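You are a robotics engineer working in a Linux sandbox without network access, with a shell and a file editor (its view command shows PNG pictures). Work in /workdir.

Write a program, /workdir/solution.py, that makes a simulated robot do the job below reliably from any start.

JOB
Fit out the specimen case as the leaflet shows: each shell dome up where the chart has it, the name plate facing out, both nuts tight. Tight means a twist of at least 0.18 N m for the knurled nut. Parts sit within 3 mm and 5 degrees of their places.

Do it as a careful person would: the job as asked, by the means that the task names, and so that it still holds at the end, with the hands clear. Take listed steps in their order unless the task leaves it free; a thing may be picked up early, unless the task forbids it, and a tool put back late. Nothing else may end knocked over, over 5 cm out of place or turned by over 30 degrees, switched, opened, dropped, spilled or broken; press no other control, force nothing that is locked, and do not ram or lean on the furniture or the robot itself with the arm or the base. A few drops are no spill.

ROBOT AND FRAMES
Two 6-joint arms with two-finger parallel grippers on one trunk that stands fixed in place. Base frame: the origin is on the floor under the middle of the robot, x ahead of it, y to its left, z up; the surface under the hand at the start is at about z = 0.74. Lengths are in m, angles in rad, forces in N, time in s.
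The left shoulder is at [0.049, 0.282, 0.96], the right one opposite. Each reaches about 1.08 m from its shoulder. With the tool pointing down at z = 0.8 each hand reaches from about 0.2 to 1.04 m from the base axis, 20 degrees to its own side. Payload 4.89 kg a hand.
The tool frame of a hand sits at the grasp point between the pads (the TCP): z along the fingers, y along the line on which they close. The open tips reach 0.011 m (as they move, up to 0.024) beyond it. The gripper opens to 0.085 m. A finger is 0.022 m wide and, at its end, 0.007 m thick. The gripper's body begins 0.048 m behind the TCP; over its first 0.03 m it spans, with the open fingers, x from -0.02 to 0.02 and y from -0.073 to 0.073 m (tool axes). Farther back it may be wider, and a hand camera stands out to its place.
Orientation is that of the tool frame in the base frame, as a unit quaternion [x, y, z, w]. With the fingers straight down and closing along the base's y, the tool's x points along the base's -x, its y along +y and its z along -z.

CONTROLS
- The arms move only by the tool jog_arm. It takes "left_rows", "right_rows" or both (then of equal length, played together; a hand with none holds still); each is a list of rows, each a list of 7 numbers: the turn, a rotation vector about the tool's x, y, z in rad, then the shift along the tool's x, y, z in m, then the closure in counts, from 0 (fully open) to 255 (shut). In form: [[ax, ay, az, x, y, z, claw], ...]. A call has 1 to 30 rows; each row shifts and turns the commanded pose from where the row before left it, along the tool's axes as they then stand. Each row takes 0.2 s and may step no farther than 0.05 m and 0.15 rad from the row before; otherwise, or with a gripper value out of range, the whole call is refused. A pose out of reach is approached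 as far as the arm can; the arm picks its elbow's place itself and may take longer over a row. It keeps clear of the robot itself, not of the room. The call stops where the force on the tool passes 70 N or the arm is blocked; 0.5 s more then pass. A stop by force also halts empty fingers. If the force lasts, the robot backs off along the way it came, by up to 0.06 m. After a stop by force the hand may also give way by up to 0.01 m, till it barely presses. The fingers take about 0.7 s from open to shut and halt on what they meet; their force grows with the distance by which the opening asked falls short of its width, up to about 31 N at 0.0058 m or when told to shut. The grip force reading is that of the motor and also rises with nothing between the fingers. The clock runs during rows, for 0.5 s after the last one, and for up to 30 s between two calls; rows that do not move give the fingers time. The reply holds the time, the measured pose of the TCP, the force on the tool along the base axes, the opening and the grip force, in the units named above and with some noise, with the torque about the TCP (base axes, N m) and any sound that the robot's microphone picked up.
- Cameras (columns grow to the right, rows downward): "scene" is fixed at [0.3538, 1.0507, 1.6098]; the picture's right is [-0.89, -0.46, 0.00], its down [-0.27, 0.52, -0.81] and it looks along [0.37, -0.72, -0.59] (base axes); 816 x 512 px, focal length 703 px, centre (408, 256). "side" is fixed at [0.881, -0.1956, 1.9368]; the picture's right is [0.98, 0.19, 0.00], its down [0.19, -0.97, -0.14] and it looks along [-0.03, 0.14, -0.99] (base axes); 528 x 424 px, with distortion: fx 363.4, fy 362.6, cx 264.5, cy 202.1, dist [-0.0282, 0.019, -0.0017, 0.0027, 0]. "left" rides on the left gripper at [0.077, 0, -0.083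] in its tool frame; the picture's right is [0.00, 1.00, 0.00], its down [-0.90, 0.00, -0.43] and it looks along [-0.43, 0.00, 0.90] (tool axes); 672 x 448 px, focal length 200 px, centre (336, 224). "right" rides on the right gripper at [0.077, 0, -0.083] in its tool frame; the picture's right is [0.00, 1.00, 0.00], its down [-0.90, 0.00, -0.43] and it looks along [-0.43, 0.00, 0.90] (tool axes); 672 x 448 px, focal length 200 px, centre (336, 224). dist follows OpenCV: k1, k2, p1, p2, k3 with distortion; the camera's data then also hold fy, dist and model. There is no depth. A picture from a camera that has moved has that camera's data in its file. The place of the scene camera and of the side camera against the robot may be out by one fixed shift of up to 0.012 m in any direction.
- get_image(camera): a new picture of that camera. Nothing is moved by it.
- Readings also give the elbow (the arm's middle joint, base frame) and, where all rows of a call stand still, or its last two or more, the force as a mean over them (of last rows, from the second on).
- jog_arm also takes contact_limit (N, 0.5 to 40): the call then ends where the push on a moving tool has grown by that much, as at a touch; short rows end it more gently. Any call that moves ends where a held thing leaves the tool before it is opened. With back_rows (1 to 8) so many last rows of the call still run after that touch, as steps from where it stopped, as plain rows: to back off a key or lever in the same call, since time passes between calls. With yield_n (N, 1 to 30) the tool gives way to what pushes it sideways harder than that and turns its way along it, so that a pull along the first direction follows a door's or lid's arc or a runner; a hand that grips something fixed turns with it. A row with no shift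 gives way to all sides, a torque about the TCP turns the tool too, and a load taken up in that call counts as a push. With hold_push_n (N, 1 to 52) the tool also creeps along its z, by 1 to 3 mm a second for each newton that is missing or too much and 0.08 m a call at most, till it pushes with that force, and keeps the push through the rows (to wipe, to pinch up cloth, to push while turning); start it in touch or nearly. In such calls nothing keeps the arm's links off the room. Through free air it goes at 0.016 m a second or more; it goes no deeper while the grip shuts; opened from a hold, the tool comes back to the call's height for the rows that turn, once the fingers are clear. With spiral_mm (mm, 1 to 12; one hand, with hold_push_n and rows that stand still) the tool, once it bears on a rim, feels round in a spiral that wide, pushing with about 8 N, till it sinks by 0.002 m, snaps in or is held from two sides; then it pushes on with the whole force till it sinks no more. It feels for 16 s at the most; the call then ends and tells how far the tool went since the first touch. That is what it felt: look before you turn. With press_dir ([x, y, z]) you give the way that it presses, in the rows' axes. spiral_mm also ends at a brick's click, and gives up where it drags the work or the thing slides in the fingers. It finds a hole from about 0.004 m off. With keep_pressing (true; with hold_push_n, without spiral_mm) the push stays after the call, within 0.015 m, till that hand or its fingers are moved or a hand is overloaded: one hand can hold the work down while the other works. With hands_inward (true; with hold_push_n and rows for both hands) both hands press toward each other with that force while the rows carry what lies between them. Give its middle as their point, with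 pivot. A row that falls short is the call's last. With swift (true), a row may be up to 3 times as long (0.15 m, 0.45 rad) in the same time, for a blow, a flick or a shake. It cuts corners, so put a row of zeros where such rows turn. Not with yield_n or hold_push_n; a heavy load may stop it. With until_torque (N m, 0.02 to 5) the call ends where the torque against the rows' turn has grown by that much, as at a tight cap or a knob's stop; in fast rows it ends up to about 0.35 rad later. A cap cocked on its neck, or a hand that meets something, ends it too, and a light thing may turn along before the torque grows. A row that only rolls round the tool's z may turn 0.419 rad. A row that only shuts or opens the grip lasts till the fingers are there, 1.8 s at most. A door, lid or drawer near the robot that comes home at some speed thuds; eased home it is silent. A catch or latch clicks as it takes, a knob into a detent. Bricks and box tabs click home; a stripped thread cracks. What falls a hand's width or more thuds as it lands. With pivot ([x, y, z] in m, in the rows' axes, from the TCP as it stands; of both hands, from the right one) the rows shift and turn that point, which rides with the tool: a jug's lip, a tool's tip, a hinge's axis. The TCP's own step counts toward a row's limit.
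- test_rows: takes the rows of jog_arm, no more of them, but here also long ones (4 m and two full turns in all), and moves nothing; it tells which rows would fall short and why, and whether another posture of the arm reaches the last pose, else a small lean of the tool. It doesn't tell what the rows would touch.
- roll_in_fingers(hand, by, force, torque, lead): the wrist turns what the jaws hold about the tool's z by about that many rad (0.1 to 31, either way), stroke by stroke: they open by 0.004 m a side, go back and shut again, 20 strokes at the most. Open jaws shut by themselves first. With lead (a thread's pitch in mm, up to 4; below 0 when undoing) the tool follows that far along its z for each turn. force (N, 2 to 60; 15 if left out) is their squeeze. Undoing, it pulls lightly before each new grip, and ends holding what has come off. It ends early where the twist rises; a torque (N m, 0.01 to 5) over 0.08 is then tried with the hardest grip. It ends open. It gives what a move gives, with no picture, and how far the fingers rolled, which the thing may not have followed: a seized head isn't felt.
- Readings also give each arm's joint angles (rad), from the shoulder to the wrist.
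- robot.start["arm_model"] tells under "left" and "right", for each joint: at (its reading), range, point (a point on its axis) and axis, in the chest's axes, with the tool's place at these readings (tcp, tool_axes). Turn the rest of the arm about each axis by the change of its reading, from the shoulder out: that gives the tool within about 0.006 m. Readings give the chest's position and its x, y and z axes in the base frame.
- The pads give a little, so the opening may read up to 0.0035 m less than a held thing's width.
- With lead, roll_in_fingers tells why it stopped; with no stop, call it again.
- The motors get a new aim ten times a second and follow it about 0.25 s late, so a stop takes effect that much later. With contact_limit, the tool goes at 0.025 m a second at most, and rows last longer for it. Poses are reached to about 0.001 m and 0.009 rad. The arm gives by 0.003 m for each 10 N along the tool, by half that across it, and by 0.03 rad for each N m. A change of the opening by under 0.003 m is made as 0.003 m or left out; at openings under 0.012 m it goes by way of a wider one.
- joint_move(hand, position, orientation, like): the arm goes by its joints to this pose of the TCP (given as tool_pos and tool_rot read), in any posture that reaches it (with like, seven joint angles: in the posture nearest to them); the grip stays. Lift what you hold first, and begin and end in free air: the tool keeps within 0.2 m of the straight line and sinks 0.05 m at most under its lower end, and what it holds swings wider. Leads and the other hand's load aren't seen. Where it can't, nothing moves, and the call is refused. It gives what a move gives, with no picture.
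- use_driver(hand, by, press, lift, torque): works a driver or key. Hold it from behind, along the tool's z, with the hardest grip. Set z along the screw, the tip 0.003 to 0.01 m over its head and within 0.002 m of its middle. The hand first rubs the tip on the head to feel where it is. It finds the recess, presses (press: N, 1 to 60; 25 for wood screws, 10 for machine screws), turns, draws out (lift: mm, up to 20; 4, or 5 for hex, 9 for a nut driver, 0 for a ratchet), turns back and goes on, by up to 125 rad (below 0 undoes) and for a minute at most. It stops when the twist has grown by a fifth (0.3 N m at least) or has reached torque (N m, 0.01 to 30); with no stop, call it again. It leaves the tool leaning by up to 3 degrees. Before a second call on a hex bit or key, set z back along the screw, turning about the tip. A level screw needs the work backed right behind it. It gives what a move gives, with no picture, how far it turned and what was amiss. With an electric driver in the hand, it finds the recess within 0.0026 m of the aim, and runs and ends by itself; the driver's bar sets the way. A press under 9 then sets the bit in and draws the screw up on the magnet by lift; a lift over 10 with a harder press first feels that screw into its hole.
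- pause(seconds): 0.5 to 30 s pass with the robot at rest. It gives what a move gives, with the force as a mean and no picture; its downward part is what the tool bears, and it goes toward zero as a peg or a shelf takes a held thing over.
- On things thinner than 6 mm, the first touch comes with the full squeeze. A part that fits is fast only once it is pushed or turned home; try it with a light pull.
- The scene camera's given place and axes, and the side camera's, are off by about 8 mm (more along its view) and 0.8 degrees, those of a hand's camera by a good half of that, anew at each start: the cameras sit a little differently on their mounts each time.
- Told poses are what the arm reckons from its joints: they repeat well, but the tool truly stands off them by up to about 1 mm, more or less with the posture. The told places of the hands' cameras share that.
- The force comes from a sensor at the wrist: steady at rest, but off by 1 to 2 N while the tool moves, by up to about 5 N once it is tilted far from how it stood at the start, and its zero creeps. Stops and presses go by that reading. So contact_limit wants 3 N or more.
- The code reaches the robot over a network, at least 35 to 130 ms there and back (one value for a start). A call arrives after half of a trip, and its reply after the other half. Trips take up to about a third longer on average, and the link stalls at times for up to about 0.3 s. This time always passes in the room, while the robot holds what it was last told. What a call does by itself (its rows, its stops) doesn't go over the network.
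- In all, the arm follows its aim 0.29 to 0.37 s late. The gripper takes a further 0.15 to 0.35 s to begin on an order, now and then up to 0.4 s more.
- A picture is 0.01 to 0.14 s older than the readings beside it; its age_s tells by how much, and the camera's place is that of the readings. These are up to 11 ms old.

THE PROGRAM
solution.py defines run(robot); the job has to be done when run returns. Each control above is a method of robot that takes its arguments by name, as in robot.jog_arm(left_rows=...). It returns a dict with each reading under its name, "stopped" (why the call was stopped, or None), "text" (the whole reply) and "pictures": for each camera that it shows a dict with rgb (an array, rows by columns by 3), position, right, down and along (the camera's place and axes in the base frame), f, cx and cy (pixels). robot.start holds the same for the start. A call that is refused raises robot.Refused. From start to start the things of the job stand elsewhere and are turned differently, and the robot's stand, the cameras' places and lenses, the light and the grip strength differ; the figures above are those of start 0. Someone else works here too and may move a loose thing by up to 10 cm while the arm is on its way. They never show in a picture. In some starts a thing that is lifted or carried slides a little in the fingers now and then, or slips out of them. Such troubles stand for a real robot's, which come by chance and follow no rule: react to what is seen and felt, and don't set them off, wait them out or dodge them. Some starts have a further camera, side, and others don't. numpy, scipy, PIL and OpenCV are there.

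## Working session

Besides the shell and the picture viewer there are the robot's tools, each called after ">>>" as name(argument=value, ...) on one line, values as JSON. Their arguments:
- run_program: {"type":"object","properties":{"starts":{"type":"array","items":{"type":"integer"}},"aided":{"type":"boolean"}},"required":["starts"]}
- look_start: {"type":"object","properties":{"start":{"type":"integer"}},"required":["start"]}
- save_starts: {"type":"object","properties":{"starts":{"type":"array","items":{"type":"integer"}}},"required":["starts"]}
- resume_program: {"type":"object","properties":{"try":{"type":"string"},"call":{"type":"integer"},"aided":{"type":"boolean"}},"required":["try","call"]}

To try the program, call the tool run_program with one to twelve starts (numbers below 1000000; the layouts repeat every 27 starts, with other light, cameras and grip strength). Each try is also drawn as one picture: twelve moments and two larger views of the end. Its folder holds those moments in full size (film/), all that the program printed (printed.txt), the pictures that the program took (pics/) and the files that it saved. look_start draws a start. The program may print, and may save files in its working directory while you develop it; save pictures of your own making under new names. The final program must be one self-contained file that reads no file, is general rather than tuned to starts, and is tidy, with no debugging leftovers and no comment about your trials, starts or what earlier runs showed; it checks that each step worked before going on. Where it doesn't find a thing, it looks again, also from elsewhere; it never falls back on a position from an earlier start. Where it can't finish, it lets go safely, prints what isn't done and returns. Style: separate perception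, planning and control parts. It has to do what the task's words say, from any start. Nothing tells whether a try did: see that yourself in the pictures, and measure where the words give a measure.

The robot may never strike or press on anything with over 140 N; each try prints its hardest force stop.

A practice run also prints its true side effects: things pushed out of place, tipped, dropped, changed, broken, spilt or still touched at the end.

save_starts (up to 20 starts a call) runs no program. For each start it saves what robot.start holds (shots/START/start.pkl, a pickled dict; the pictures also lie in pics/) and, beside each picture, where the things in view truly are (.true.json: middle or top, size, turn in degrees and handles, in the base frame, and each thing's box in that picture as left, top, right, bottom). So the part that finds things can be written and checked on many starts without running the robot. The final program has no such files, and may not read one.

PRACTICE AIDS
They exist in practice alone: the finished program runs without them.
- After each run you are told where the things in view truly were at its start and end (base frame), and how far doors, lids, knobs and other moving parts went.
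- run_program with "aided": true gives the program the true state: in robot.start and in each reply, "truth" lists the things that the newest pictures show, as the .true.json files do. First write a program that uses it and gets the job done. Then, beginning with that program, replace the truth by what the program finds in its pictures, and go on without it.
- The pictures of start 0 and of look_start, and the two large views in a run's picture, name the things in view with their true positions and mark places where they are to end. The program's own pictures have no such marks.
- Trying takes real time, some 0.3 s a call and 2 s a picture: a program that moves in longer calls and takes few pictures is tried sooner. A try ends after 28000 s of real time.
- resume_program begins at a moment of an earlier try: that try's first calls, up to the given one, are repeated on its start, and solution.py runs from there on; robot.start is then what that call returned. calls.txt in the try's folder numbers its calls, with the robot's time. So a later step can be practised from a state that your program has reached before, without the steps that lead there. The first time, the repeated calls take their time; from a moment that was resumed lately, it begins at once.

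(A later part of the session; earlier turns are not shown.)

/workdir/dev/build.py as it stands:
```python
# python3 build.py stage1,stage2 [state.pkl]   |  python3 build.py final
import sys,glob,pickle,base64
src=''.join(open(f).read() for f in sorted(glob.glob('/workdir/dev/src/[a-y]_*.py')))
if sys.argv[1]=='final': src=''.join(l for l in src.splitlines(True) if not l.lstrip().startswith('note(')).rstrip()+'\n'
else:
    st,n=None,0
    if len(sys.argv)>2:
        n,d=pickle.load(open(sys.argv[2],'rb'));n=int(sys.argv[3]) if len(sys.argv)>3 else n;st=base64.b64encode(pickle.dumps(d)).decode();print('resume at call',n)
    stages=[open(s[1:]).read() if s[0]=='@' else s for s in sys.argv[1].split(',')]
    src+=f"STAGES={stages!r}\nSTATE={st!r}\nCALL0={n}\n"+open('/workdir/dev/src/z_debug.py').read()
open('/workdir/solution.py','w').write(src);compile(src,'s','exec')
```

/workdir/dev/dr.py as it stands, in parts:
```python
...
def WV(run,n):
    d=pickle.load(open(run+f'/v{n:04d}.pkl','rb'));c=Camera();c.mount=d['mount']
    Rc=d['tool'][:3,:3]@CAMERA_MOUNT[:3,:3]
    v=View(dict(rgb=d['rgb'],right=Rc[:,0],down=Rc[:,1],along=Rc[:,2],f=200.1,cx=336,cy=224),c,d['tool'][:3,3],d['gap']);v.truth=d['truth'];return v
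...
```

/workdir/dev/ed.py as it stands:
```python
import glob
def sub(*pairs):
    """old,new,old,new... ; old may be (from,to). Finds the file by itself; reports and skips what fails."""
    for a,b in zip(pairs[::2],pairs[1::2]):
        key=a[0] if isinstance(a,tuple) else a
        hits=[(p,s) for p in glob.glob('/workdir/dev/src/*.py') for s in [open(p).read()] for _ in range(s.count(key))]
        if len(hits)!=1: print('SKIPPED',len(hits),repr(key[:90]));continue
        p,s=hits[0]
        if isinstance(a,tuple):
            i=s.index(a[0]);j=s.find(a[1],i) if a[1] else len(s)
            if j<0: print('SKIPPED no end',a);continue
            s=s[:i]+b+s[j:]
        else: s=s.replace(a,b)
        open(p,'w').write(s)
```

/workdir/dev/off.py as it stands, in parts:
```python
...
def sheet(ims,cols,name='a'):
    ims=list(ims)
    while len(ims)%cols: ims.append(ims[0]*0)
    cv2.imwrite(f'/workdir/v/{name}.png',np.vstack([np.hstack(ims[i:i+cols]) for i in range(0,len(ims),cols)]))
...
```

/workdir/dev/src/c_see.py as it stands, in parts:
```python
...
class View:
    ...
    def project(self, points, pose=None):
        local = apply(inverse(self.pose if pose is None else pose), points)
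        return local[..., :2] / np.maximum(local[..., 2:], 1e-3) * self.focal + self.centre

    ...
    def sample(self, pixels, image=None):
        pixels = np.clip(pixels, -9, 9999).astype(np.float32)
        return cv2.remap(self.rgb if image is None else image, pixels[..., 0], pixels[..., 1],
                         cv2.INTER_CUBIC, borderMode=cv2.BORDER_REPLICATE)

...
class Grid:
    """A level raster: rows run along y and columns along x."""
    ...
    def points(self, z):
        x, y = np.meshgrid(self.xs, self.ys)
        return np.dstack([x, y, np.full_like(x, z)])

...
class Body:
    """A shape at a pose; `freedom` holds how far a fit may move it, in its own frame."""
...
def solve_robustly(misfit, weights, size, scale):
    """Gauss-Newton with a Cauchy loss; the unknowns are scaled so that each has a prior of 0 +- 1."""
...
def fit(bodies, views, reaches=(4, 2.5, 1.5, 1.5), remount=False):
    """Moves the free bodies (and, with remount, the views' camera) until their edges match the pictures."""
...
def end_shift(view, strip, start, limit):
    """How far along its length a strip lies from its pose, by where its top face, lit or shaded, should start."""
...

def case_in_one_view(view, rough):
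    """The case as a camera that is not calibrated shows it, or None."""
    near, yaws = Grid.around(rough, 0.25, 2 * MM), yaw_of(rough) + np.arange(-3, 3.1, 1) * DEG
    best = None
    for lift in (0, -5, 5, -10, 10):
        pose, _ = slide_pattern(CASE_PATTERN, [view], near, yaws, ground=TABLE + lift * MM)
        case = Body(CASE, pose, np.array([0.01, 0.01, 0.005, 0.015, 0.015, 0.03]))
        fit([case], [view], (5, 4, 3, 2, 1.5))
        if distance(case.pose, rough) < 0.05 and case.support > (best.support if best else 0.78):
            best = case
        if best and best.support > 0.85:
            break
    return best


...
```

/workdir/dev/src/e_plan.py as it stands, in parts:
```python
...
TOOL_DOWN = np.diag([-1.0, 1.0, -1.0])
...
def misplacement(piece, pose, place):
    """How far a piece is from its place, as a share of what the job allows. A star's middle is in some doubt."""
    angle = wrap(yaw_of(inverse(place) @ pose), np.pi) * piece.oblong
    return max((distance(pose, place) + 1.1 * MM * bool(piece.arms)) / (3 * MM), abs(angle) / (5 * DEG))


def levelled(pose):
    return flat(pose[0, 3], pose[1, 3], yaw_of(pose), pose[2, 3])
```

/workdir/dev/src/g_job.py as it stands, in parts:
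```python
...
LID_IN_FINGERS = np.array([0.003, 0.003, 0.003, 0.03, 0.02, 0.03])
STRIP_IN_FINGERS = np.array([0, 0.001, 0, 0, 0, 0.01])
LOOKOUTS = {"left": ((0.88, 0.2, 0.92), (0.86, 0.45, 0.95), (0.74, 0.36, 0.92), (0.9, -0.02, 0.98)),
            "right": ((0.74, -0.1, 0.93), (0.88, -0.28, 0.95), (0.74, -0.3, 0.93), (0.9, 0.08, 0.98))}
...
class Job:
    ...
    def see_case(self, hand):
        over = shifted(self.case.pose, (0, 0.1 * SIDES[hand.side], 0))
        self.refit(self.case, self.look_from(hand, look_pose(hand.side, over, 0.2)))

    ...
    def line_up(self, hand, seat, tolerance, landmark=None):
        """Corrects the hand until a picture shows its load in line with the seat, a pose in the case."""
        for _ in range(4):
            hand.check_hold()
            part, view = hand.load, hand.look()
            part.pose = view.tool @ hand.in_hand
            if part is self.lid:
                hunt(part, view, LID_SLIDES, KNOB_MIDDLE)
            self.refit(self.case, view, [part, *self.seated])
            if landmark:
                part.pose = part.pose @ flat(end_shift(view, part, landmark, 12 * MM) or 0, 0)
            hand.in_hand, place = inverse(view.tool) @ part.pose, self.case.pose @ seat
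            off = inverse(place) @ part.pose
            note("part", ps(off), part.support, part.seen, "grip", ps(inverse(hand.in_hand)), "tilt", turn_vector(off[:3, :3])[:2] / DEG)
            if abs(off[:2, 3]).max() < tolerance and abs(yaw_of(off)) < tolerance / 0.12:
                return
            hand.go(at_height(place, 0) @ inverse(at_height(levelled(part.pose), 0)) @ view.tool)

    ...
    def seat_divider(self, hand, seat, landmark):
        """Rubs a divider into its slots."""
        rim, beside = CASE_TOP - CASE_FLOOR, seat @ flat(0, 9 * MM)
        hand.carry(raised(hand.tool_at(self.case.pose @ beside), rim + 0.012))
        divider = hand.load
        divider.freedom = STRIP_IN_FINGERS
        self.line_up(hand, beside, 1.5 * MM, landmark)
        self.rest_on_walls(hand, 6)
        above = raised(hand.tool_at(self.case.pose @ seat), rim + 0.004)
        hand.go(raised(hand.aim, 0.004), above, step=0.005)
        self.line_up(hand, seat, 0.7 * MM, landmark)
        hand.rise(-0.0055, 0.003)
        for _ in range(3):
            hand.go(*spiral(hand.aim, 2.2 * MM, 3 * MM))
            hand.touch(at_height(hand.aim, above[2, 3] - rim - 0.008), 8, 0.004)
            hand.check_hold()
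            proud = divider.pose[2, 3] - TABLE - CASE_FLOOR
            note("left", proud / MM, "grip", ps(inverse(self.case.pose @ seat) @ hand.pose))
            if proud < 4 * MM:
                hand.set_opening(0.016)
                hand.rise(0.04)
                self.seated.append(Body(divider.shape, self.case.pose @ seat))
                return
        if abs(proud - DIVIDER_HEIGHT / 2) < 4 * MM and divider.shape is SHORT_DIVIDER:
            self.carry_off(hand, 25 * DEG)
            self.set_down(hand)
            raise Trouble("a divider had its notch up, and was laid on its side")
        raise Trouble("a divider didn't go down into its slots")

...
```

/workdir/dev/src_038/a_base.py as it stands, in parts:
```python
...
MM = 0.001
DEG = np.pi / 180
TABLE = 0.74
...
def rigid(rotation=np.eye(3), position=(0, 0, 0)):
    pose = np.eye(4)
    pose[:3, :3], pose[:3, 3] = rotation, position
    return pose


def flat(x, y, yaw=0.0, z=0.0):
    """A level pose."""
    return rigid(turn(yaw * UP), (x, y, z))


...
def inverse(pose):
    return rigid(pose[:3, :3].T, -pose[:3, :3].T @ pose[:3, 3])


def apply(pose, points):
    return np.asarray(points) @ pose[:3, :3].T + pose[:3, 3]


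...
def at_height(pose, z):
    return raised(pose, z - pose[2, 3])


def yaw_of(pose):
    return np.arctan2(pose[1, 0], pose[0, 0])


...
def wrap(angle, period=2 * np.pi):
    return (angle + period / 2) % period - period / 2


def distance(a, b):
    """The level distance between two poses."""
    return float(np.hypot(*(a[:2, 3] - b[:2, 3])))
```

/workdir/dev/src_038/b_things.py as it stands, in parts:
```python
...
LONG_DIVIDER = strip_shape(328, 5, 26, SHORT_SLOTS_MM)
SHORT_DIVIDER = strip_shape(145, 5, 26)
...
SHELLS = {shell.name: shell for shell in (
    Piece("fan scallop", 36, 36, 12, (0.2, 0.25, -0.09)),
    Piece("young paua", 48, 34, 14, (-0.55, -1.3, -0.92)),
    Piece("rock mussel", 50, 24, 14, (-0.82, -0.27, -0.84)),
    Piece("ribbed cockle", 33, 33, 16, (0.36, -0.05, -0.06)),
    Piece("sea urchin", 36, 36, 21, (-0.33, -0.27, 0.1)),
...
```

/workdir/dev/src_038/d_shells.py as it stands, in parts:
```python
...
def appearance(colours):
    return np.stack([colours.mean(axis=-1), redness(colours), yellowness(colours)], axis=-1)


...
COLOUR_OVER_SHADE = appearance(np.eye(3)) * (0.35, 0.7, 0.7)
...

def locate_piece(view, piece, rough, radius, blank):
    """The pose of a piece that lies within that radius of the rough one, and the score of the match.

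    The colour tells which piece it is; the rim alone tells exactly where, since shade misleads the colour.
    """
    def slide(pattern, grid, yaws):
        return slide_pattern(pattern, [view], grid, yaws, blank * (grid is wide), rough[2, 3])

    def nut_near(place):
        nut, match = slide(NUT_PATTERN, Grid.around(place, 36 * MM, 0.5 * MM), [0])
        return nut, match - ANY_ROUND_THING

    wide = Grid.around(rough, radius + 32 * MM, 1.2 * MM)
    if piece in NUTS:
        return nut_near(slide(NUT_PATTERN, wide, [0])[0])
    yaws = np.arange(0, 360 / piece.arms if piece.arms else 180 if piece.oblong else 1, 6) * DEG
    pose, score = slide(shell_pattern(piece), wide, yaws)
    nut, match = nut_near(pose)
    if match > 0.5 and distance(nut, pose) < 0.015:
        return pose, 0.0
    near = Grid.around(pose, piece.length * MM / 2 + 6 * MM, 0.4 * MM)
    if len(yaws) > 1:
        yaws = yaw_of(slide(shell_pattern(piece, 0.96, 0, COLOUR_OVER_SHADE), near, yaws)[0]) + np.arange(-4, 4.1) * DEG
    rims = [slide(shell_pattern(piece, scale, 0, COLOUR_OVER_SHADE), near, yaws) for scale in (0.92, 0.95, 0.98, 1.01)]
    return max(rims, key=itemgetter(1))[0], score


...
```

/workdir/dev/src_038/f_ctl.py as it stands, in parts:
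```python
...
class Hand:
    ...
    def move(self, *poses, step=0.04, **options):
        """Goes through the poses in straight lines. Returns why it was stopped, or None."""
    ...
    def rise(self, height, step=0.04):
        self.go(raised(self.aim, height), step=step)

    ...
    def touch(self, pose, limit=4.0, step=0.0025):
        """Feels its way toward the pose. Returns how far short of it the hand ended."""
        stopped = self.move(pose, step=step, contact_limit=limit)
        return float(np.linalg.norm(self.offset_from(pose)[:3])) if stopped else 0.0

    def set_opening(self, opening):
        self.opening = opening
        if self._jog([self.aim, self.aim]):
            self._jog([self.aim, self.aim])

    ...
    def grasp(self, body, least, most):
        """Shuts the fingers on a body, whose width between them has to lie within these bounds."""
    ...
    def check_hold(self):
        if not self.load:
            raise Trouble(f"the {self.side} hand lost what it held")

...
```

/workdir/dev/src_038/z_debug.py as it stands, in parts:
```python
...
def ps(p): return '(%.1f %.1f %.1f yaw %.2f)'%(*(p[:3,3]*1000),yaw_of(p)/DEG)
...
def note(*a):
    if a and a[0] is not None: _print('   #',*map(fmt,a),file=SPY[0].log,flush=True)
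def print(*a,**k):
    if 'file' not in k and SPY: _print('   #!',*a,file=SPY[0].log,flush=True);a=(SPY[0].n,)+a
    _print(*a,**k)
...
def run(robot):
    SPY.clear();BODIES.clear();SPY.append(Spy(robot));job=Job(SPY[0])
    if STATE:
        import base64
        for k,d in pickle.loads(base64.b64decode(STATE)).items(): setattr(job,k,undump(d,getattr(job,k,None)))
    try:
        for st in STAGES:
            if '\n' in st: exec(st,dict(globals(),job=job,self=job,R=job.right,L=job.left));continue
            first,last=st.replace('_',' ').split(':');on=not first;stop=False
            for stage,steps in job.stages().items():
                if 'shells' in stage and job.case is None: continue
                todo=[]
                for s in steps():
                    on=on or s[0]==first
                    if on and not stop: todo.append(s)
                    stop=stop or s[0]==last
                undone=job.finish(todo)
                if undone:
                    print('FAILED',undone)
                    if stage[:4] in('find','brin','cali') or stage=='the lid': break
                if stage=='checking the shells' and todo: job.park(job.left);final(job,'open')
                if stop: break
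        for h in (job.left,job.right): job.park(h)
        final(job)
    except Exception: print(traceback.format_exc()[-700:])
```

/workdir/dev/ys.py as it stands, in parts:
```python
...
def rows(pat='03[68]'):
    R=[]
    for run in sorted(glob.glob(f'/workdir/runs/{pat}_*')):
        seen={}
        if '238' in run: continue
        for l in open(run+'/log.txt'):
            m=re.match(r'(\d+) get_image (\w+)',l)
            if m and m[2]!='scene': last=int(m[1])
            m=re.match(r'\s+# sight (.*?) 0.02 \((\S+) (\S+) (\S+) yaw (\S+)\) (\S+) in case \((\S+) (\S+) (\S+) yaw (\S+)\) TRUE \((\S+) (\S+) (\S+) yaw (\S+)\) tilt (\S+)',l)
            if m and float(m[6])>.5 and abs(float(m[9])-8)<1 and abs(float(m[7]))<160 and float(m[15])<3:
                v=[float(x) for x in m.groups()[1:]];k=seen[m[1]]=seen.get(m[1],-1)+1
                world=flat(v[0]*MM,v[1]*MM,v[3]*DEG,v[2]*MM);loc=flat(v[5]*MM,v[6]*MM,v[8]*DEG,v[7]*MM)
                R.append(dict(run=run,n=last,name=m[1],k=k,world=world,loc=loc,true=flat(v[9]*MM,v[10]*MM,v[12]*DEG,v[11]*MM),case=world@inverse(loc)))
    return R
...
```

View /workdir/v/a.png

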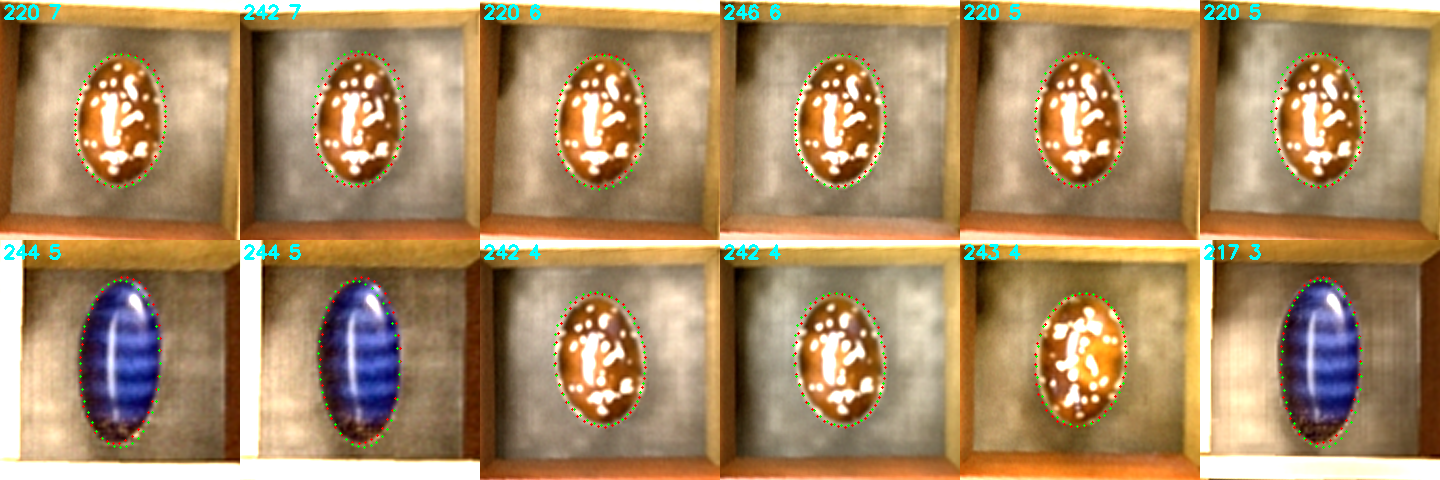

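```bash
cd /workdir/dev; cat > ys3.py <<'E'
from ys import *
import multiprocessing as mp
cv2.setNumThreads(1)
def refine(view,shell,pose,zf=0.3,emph=COLOUR_OVER_SHADE,sc=0.35,span=9,aniso=0.0,rounds=3):
    outline=shell.outline(1,90);t=np.roll(outline,-1,0)-np.roll(outline,1,0);nrm=np.c_[t[:,1],-t[:,0]]/np.linalg.norm(t,axis=1,keepdims=True)
    offs=np.linspace(-3,3,25)*MM;grow=-0.5*MM
    for _ in range(rounds):
        pts=outline[:,None]+nrm[:,None]*(offs+grow)[None,:,None]
        col=np.log(np.maximum(view.sample(view.project(apply(pose,np.dstack([pts,np.full(pts.shape[:2],zf*shell.height*MM)])))),0)+8)@emph
        ins,out=(ndimage.median_filter(np.median(c,axis=1),(span,1),mode='wrap') for c in(col[:,:7],col[:,-7:]))
        d=ins-out;con=np.linalg.norm(d,axis=1)
        share=np.clip(((col-out[:,None])*d[:,None]).sum(2)/(con[:,None]**2+1e-6),0,1)
        edge=(share[:,4:-4].mean(1)-.5)*4.25*MM
        J=np.c_[nrm,outline[:,0]*nrm[:,1]-outline[:,1]*nrm[:,0],np.ones(90),nrm[:,0]**2-.5]*(1,1,50,1,aniso)
        u=solve_robustly(lambda u:(J@u*2*MM-edge)/MM,np.clip(con/np.median(con),0,1)**2,5,sc)*2*MM
        pose=pose@flat(u[0],u[1],u[2]*50);grow+=u[3]
    return pose
R=rows()
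def one(a):
    r,kw=a;v=WV(r['run'],r['n']);p=r['world'] if kw is None else refine(v,SHELLS[r['name']],r['world'],**kw)
    o=inverse(r['case'])@p;d=(o-r['true'])[:2,3]/MM
    return (*d,wrap(yaw_of(o)-yaw_of(r['true']),np.pi)/DEG)
def test(kw,names):
    s=''
    with mp.Pool(2) as P:
        for name in names:
            E=np.array(P.map(one,[(r,kw) for r in R if r['name']==name]));e=np.hypot(*E[:,:2].T)
            s+=' | %s %.2f/%.1f'%(name.split()[0][:4],np.sqrt((e**2).mean()),e.max())+(' y %.1f+-%.1f/%.0f'%(E[:,2].mean(),E[:,2].std(),abs(E[:,2]).max()) if SHELLS[name].oblong else '')
    print(str({k:v for k,v in (kw or {}).items() if k!='emph'})[:40].ljust(30),s,flush=True)
if __name__=='__main__':
    ob=['spotted cowrie','rock mussel','young paua']
    for kw in (None,{},dict(emph=np.eye(3)),dict(emph=appearance(np.eye(3))*(.15,.7,.7)),dict(sc=.2),dict(sc=.8),dict(span=19),dict(aniso=.5),dict(zf=.15),dict(zf=.45)): test(kw,ob)
    rest=[n for n in SHELLS if n not in ob and n!='wedge clam']
    for kw in (None,{},dict(emph=np.eye(3))): test(kw,rest)
E
time python3 ys3.py
```

```text
{}                              | spot 0.75/1.8 y 1.3+-2.3/7 | rock 0.85/2.0 y 0.4+-1.2/5 | youn 0.96/2.0 y 0.4+-1.0/3
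{}                              | spot 0.73/1.8 y 0.3+-0.8/2 | rock 0.84/2.2 y 0.8+-1.2/6 | youn 0.94/1.9 y 0.7+-0.7/2
{}                              | spot 0.77/1.7 y -0.4+-1.3/4 | rock 0.80/1.5 y 0.3+-1.2/5 | youn 0.95/1.9 y 0.7+-0.7/3
{}                              | spot 0.73/1.8 y 0.4+-0.8/2 | rock 0.86/2.3 y 0.9+-1.2/5 | youn 0.94/1.9 y 0.7+-0.7/2
{'sc': 0.2}                     | spot 0.73/1.7 y 0.3+-0.9/2 | rock 0.87/2.2 y 0.8+-1.2/6 | youn 0.94/1.8 y 0.7+-0.9/2
{'sc': 0.8}                     | spot 0.74/1.8 y 0.3+-0.8/3 | rock 0.82/2.0 y 0.8+-1.2/6 | youn 0.94/2.0 y 0.6+-0.6/2
{'span': 19}                    | spot 0.74/1.7 y 0.2+-0.7/2 | rock 0.84/2.2 y 0.5+-1.1/5 | youn 0.94/1.9 y -0.2+-0.8/2
{'aniso': 0.5}                  | spot 0.73/1.8 y 0.5+-0.7/2 | rock 0.94/2.1 y 0.8+-1.3/6 | youn 0.94/2.0 y 0.8+-0.7/2
{'zf': 0.15}                    | spot 0.76/1.8 y 0.1+-0.8/2 | rock 0.91/2.2 y 0.8+-1.2/6 | youn 0.93/2.0 y 0.7+-0.7/2
{'zf': 0.45}                    | spot 0.73/1.7 y 0.5+-0.8/2 | rock 0.84/2.1 y 0.8+-1.2/6 | youn 0.99/1.8 y 0.7+-0.7/2
{}                              | fan 0.91/1.8 | ribb 1.08/2.4 | sea 0.84/1.6 | turb 0.99/2.2 | viol 1.03/2.0 | cush 2.02/3.0
{}                              | fan 0.75/1.6 | ribb 1.00/2.1 | sea 0.84/1.9 | turb 0.90/1.9 | viol 1.05/2.0 | cush 1.88/3.0
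{}                              | fan 1.25/2.8 | ribb 0.97/2.1 | sea 0.93/2.1 | turb 0.97/2.2 | viol 1.03/2.0 | cush 1.94/3.2
real	0m6.505s
user	0m9.600s
sys	0m0.854s
```

```bash
cd /workdir/dev; cat > ys4.py <<'E'
import ys,re
src=open('ys.py').read().replace("abs(float(m[9])-8)<1 and abs(float(m[7]))<160","abs(float(m[9]))<1").split("if __name__")[0]
exec(src,ys.__dict__)
from ys3 import *
ob=['spotted cowrie','rock mussel','young paua'];rest=[n for n in SHELLS if n not in ob and n!='wedge clam']
print(len(R))
for kw in (None,dict(span=19)): test(kw,ob+['wedge clam']*any(r['name']=='wedge clam' for r in R));test(kw,rest)
E
python3 ys4.py
```

```text
290
{}                              | spot 0.92/2.2 y 0.3+-2.1/5 | rock 1.10/1.8 y -0.3+-1.2/5 | youn 1.07/2.8 y 0.5+-3.8/12
{}                              | fan 1.07/1.9 | ribb 1.02/1.8 | sea 1.02/3.3 | turb 1.29/2.8 | viol 1.43/3.9 | cush 1.83/2.7
{'span': 19}                    | spot 0.88/2.1 y 0.2+-1.6/4 | rock 1.09/1.7 y -0.2+-1.3/6 | youn 1.15/2.9 y -0.0+-3.5/12
{'span': 19}                    | fan 0.90/1.5 | ribb 0.97/2.0 | sea 1.02/2.4 | turb 1.19/2.5 | viol 1.59/4.6 | cush 1.77/2.7
```

```bash
cd /workdir/dev; cat > ys5.py <<'E'
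from ys3 import *
A=[r for r in R if r['name']=='cushion star'];s=SHELLS['cushion star']
E=[];ims=[]
for r in A:
    v=WV(r['run'],r['n']);p=refine(v,s,r['world'],span=19);T=r['case']@r['true']
    E.append((inverse(T)@p)[:2,3]/MM)
    if r['k']==0 and len(ims)<12:
        g=Grid((-.028,-.028),(.028,.028),.00025);P=rigid(T[:3,:3],p[:3,3])
        im=v.sample(v.project(apply(P,g.points(.004))))[:,:,::-1];im=np.clip(im*(150/np.quantile(im,.7)),0,255).astype(np.uint8).copy()
        cv2.circle(im,tuple(np.round(((inverse(P)@T)[:2,3]-g.low)/g.step).astype(int)),2,(0,255,0),-1);cv2.circle(im,(112,112),2,(255,0,0),-1)
        ims.append(im[:224,:224])
E=np.array(E);print(E.mean(0),E.std(0));sheet(ims,6)
t=[t for t in WV(A[0]['run'],A[0]['n']).truth if 'star' in t['name']];print(t)
E
python3 ys5.py
```

```text
[-1.69386701 -0.03841335] [0.50722775 0.50633403]
[{'name': 'cushion star', 'centre': [0.675, -0.124, 0.754], 'size': [0.041, 0.042, 0.012], 'yaw': 137.0, 'tilt': 0, 'foot_top_z': [0.748, 0.761]}]
```

View /workdir/v/a.png

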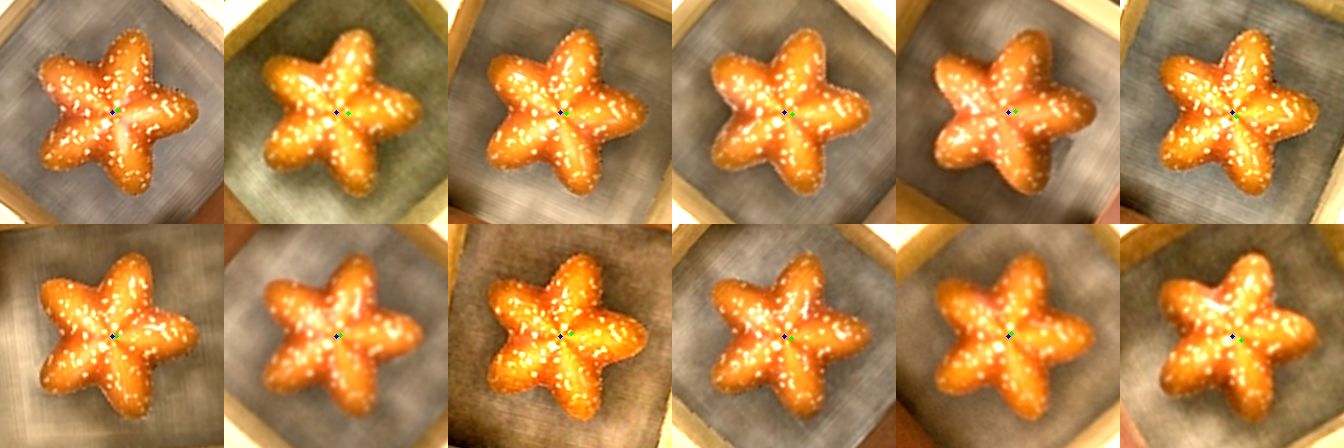

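```bash
cd /workdir/dev; cat > e_a.py <<'E'
from ed import sub
sub(
'''def locate_piece(''','''def fit_rim(view, shell, pose):
    """Moves a shell's outline to where, along each normal, the colour inside gives way to the colour outside."""
    outline, across, swell = shell.outline(1, 90), np.linspace(-3, 3, 25) * MM, -0.5 * MM
    tangents = np.roll(outline, -1, axis=0) - np.roll(outline, 1, axis=0)
    tangents /= np.linalg.norm(tangents, axis=1, keepdims=True)
    normals, scales = tangents[:, ::-1] * (1, -1), np.array([2 * MM, 2 * MM, 0.1, 2 * MM])
    slopes = np.c_[normals, -(outline * tangents).sum(axis=1), np.ones(len(outline))] * scales
    for _ in range(3):
        points = outline[:, None] + normals[:, None] * (across + swell)[:, None]
        points = apply(pose, np.insert(points, 2, 0.3 * shell.height * MM, axis=2))
        colours = np.log(np.maximum(view.sample(view.project(points)), 0) + 8) @ COLOUR_OVER_SHADE
        inside, outside = (ndimage.median_filter(np.median(part, axis=1), (19, 1), mode="wrap")[:, None]
                           for part in (colours[:, :7], colours[:, -7:]))
        contrast = ((inside - outside) ** 2).sum(axis=2) + 1e-6
        share = np.clip(((colours - outside) * (inside - outside)).sum(axis=2) / contrast, 0, 1)
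        rim, weights = (share[:, 4:-4].mean(axis=1) - 0.5) * 4.25 * MM, np.minimum(contrast / np.median(contrast), 1)
        *step, growth = solve_robustly(lambda u: (slopes @ u - rim) / MM, weights[:, 0], 4, 0.35) * scales
        pose, swell = pose @ flat(*step), swell + growth
    return pose


def locate_piece(''',
'''    return max(rims, key=itemgetter(1))[0], score''','''    return fit_rim(view, piece, max(rims, key=itemgetter(1))[0]), score''',
'1.1 * MM * bool(piece.arms)','1.4 * MM * bool(piece.arms)',
'''def case_in_one_view(''','''def strip_in_fingers(view, strip, landmark):
    """The pose of a held strip. The pads keep it square, so only a clear match may correct that, and only a little."""
    seen = Body(strip.shape, strip.pose, np.array([0, 0.5 * MM, 0, 0, 0, 0.3 * DEG]))
    fit([seen], [view], (1.5, 1.5))
    off = inverse(strip.pose) @ seen.pose
    note("strip", ps(off), seen.support)
    if seen.support < 0.75 or abs(off[1, 3]) > 0.6 * MM or abs(yaw_of(off)) > 0.5 * DEG:
        seen.pose = strip.pose
    return seen.pose @ flat(end_shift(view, seen, landmark, 12 * MM) or 0, 0)


def case_in_one_view(''',
'''STRIP_IN_FINGERS = np.array([0, 0.001, 0, 0, 0, 0.01])
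''','',
'''            if landmark:
                part.pose = part.pose @ flat(end_shift(view, part, landmark, 12 * MM) or 0, 0)
''','''            if part is not self.lid:
                part.pose = strip_in_fingers(view, part, landmark)
''',
'divider.freedom = STRIP_IN_FINGERS','divider.freedom = np.zeros(6)',
'''                self.seated.append(Body(divider.shape, self.case.pose @ seat))
                return
''','''                self.seated.append(Body(divider.shape, self.case.pose @ seat))
                return
            if proud > 18 * MM:
                break
''',
'''                    if stage[:4] in('find','brin','cali') or stage=='the lid': break
''','''                    break
''')
E
python3 e_a.py; cat > ys6.py <<'E'
from ys3 import *
import ys3
ys3.refine=lambda v,s,p,**k: fit_rim(v,s,p)
test({},['spotted cowrie','rock mussel','young paua','fan scallop'])
# strips: replay logged in-hand fits from the nominal grip
out=[]
for run in sorted(glob.glob('/workdir/runs/038_*')):
    for l in open(run+'/log.txt'):
        m=re.match(r'(\d+) get_image (\w+)',l)
        if m: last=int(m[1])
        m=re.match(r'\s+# part \(.*?\) (\S+) (\d+) grip \((\S+) (\S+) (\S+) yaw (\S+)\)',l)
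        if m and abs(abs(float(m[6]))-180)<5 and 31<float(m[5])<35:
            v=WV(run,last);long=int(m[2])>75 or abs(float(m[3]))<9;g=rigid(TOOL_DOWN,(float(m[3])*MM,0,float(m[5])*MM))
            b=Body(LONG_DIVIDER if long else SHORT_DIVIDER,v.tool@inverse(g));s=Body(b.shape,b.pose,np.array([0,.5*MM,0,0,0,.3*DEG]));fit([s],[v],(1.5,1.5));o=inverse(b.pose)@s.pose
            out.append((int(run[-3:]),long,s.support,o[1,3]/MM,yaw_of(o)/DEG))
A=np.array(out)
for s in np.unique(A[:,0]):
    B=A[A[:,0]==s];print(int(s),len(B),'sup',np.round(np.quantile(B[:,2],[0,.5]),2),'y',np.round([B[:,3].min(),B[:,3].max()],2),'yaw',np.round([B[:,4].min(),B[:,4].max()],2))
E
python3 ys6.py
```

```text
{}                              | spot 0.74/1.7 y 0.2+-0.7/2 | rock 0.84/2.2 y 0.5+-1.1/5 | youn 0.94/1.9 y -0.2+-0.8/2 | fan 0.76/1.6
235 19 sup [0.81 0.86] y [0.05 0.21] yaw [0.01 0.15]
236 16 sup [0.82 0.92] y [-0.05  0.04] yaw [-0.13 -0.05]
237 13 sup [0.83 0.94] y [-0.12 -0.  ] yaw [-0.07  0.02]
238 22 sup [0.75 0.92] y [0.15 0.31] yaw [-0.22  0.06]
239 13 sup [0.84 0.98] y [0.15 0.25] yaw [-0.02  0.05]
240 18 sup [0.74 0.95] y [-0.18 -0.03] yaw [0.04 0.24]
242 14 sup [0.81 0.97] y [0.13 0.18] yaw [0.   0.06]
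243 16 sup [0.7  0.88] y [-0.29  0.37] yaw [-0.05  0.22]
244 18 sup [0.84 0.98] y [-0.26 -0.03] yaw [-0.24 -0.02]
245 16 sup [0.83 0.98] y [-0.23  0.02] yaw [-0.2  -0.06]
246 15 sup [0.92 0.96] y [-0.14  0.01] yaw [-0.3  -0.25]
268 17 sup [0.81 0.96] y [-0.02  0.07] yaw [-0.28 -0.2 ]
```

```bash
cd /workdir/dev; for r in ../runs/038_*; do s=${r: -3}; [ $s = 238 ] && continue; echo -n "$s "; grep -E "# proud|checking the wedge|sight wedge" $r/log.txt | tail -5 | sed -e 's/.*in case/clam/' -e 's/TRUE.*//' -e 's/  *#//' | grep -v DONE | tr '\n' ' '; grep roll_in $r/log.txt | grep -o "stopped[^|]*" | cut -c1-70 | sort | uniq -c | tr '\n' ' '; echo; done | cut -c1-330; grep roll_in ../runs/038_start235/log.txt | sed 's/.*|//' | cut -c1-300
```

```text
235  proud 0.71 clam (130.0 -34.2 8.0 yaw 178.72)   proud 0.98 True  proud 0.77 True       2 stopped: the twist at the wrist rose to the torque asked for 
236  proud 0.37 clam (130.8 -34.8 8.0 yaw 176.88)   proud 0.40 True  proud 0.49 True       2 stopped: the twist at the wrist rose to the torque asked for 
237  proud 0.16 clam (131.6 -35.6 8.0 yaw -177.30)   proud 0.43 True  proud 0.22 True       2 stopped: the twist at the wrist rose to the torque asked for 
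239  proud 0.79 clam (128.7 -34.6 8.0 yaw -179.03)   proud 0.72 True  proud 0.58 True       2 stopped: the twist at the wrist rose to the torque asked for 
240  proud 0.51 clam (131.4 -33.9 8.0 yaw 179.10)   proud 0.58 True  proud 0.67 True       2 stopped: the twist at the wrist rose to the torque asked for 
242  proud 0.14 clam (130.0 -34.5 8.0 yaw 178.39)   proud 0.43 True  proud 0.43 True       2 stopped: the twist at the wrist rose to the torque asked for 
243  proud 0.69 clam (130.2 -35.6 8.0 yaw -178.32)   proud 0.98 True  proud 0.67 True       2 stopped: the twist at the wrist rose to the torque asked for 
244  proud 0.05 clam (130.6 -34.4 8.0 yaw -177.81)   proud 0.05 True  proud 0.14 True       2 stopped: the twist at the wrist rose to the torque asked for 
245  proud 0.16 clam (129.0 -34.7 8.0 yaw -178.92)   proud 0.40 True  proud 0.40 True       2 stopped: the twist at the wrist rose to the torque asked for 
246  proud -0.20 clam (130.6 -34.5 8.0 yaw 179.68)   proud -0.33 True  proud 0.21 True       2 stopped: the twist at the wrist rose to the torque asked for 
268  proud 0.49 clam (131.2 -34.8 8.0 yaw -178.92)   proud 0.60 True  proud 0.57 True       2 stopped: the twist at the wrist rose to the torque asked for 
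 fingers rolled: 17.977 strokes: 7
 fingers rolled: 15.533 strokes: 6
 fingers rolled: 5.079 strokes: 4 stopped: the twist at the wrist rose to the torque asked for
 fingers rolled: 18.326 strokes: 7
 fingers rolled: 15.708 strokes: 6
 fingers rolled: 3.56 strokes: 4 stopped: the twist at the wrist rose to the torque asked for
```

```bash
cd /workdir/dev; cat > e_a.py <<'E'
from ed import sub
sub(
'''        if hand.touch(start @ grip) < 3 * MM:
            hand.grasp(self.case, 7 * MM, 15 * MM)
            hand.move(target @ grip, step=0.01, contact_limit=12)
            hand.set_opening(0.03)
            self.case.pose = at_height(levelled(self.case.pose), TABLE)
        hand.rise(0.04)
''','''        if hand.touch(start @ grip) < 3 * MM:
            with suppress(Trouble):
                hand.grasp(self.case, 7 * MM, 15 * MM)
                hand.move(target @ grip, step=0.01, contact_limit=12)
            hand.set_opening(0.03)
            self.case.pose = at_height(levelled(self.case.pose), TABLE)
        hand.rise(0.04)
''',
'''            self.see_case(self.left)
            if distance(self.case.pose, self.work) < 0.015:
''','''            self.see_case(self.left)
            hand.set_opening(0)
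            hand.check_hold()
            if distance(self.case.pose, self.work) < 0.015:
''')
E
python3 e_a.py; ls ../runs/038_start235 | grep -v -E "^v[0-9]|^state"; head -5 ../runs/038_start235/calls.txt | cut -c1-200; ls ../runs/038_start235/pics | head -5; du -sh ../runs; df -h /workdir | tail -1; sed -n '/^27 /,/DONE case/p' ../runs/038_start243/log.txt | cut -c1-120 | head -5
```

```text
calls.txt
film
film.png
final.json
log.txt
open.json
pics
printed.txt
solution.py
1 2.5 s jog_arm
2 5.0 s jog_arm
3 5.1 s get_image
4 8.4 s jog_arm
5 8.4 s get_image
000_left.json
000_left.png
000_right.json
000_right.png
000_scene.json
18G	../runs
/dev/vda        252G   20G   62G  25% /
27 jog_arm right 16 {} t 56.9 [0.701, -0.0635, 0.8362] [-0.001, 1.0, 0.0, 0.026] F [-0.1, -0.4, 0.8] M [0.05, 0.0, 0.01]
   #! case: the right hand was stopped in row 6 (right hand): the held thing left the tool; the commanded pose is now th
28 jog_arm left 2 {} t 58.1 [0.5609, 0.5005, 0.98] [0.002, 1.0, 0.001, 0.001] F [-0.1, 0.3, -0.5] M [-0.04, -0.02, 0.03]
29 jog_arm right 1 {} t 59.0 [0.701, -0.0636, 0.8362] [-0.001, 1.0, -0.001, 0.026] F [-0.2, 0.0, 0.7] M [0.0, -0.01, 0.0
30 jog_arm right 2 {} t 60.1 [0.6992, -0.0634, 0.8664] [-0.001, 1.0, -0.001, 0.026] F [0.5, -0.5, 0.4] M [0.06, 0.05, 0.
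```

```bash
cd /workdir/dev; ls ../runs/038_start235/film | tr '\n' ' '; rm -rf src_039; cp -r src src_039; python3 build.py final; python3 lint.py; grep -n -i -E "note\(|debug|trial run|start [0-9]" ../solution.py | head
```

```text
00_0s.png 01_41s.png 02_99s.png 03_149s.png 04_218s.png 05_310s.png 06_488s.png 07_689s.png 08_851s.png 09_987s.png 10_1243s.png 11_1313s.png UNDEFINED set()
2384 lines
```

```bash
cd /workdir/dev; python3 build.py :
```

```text
(no output)
```

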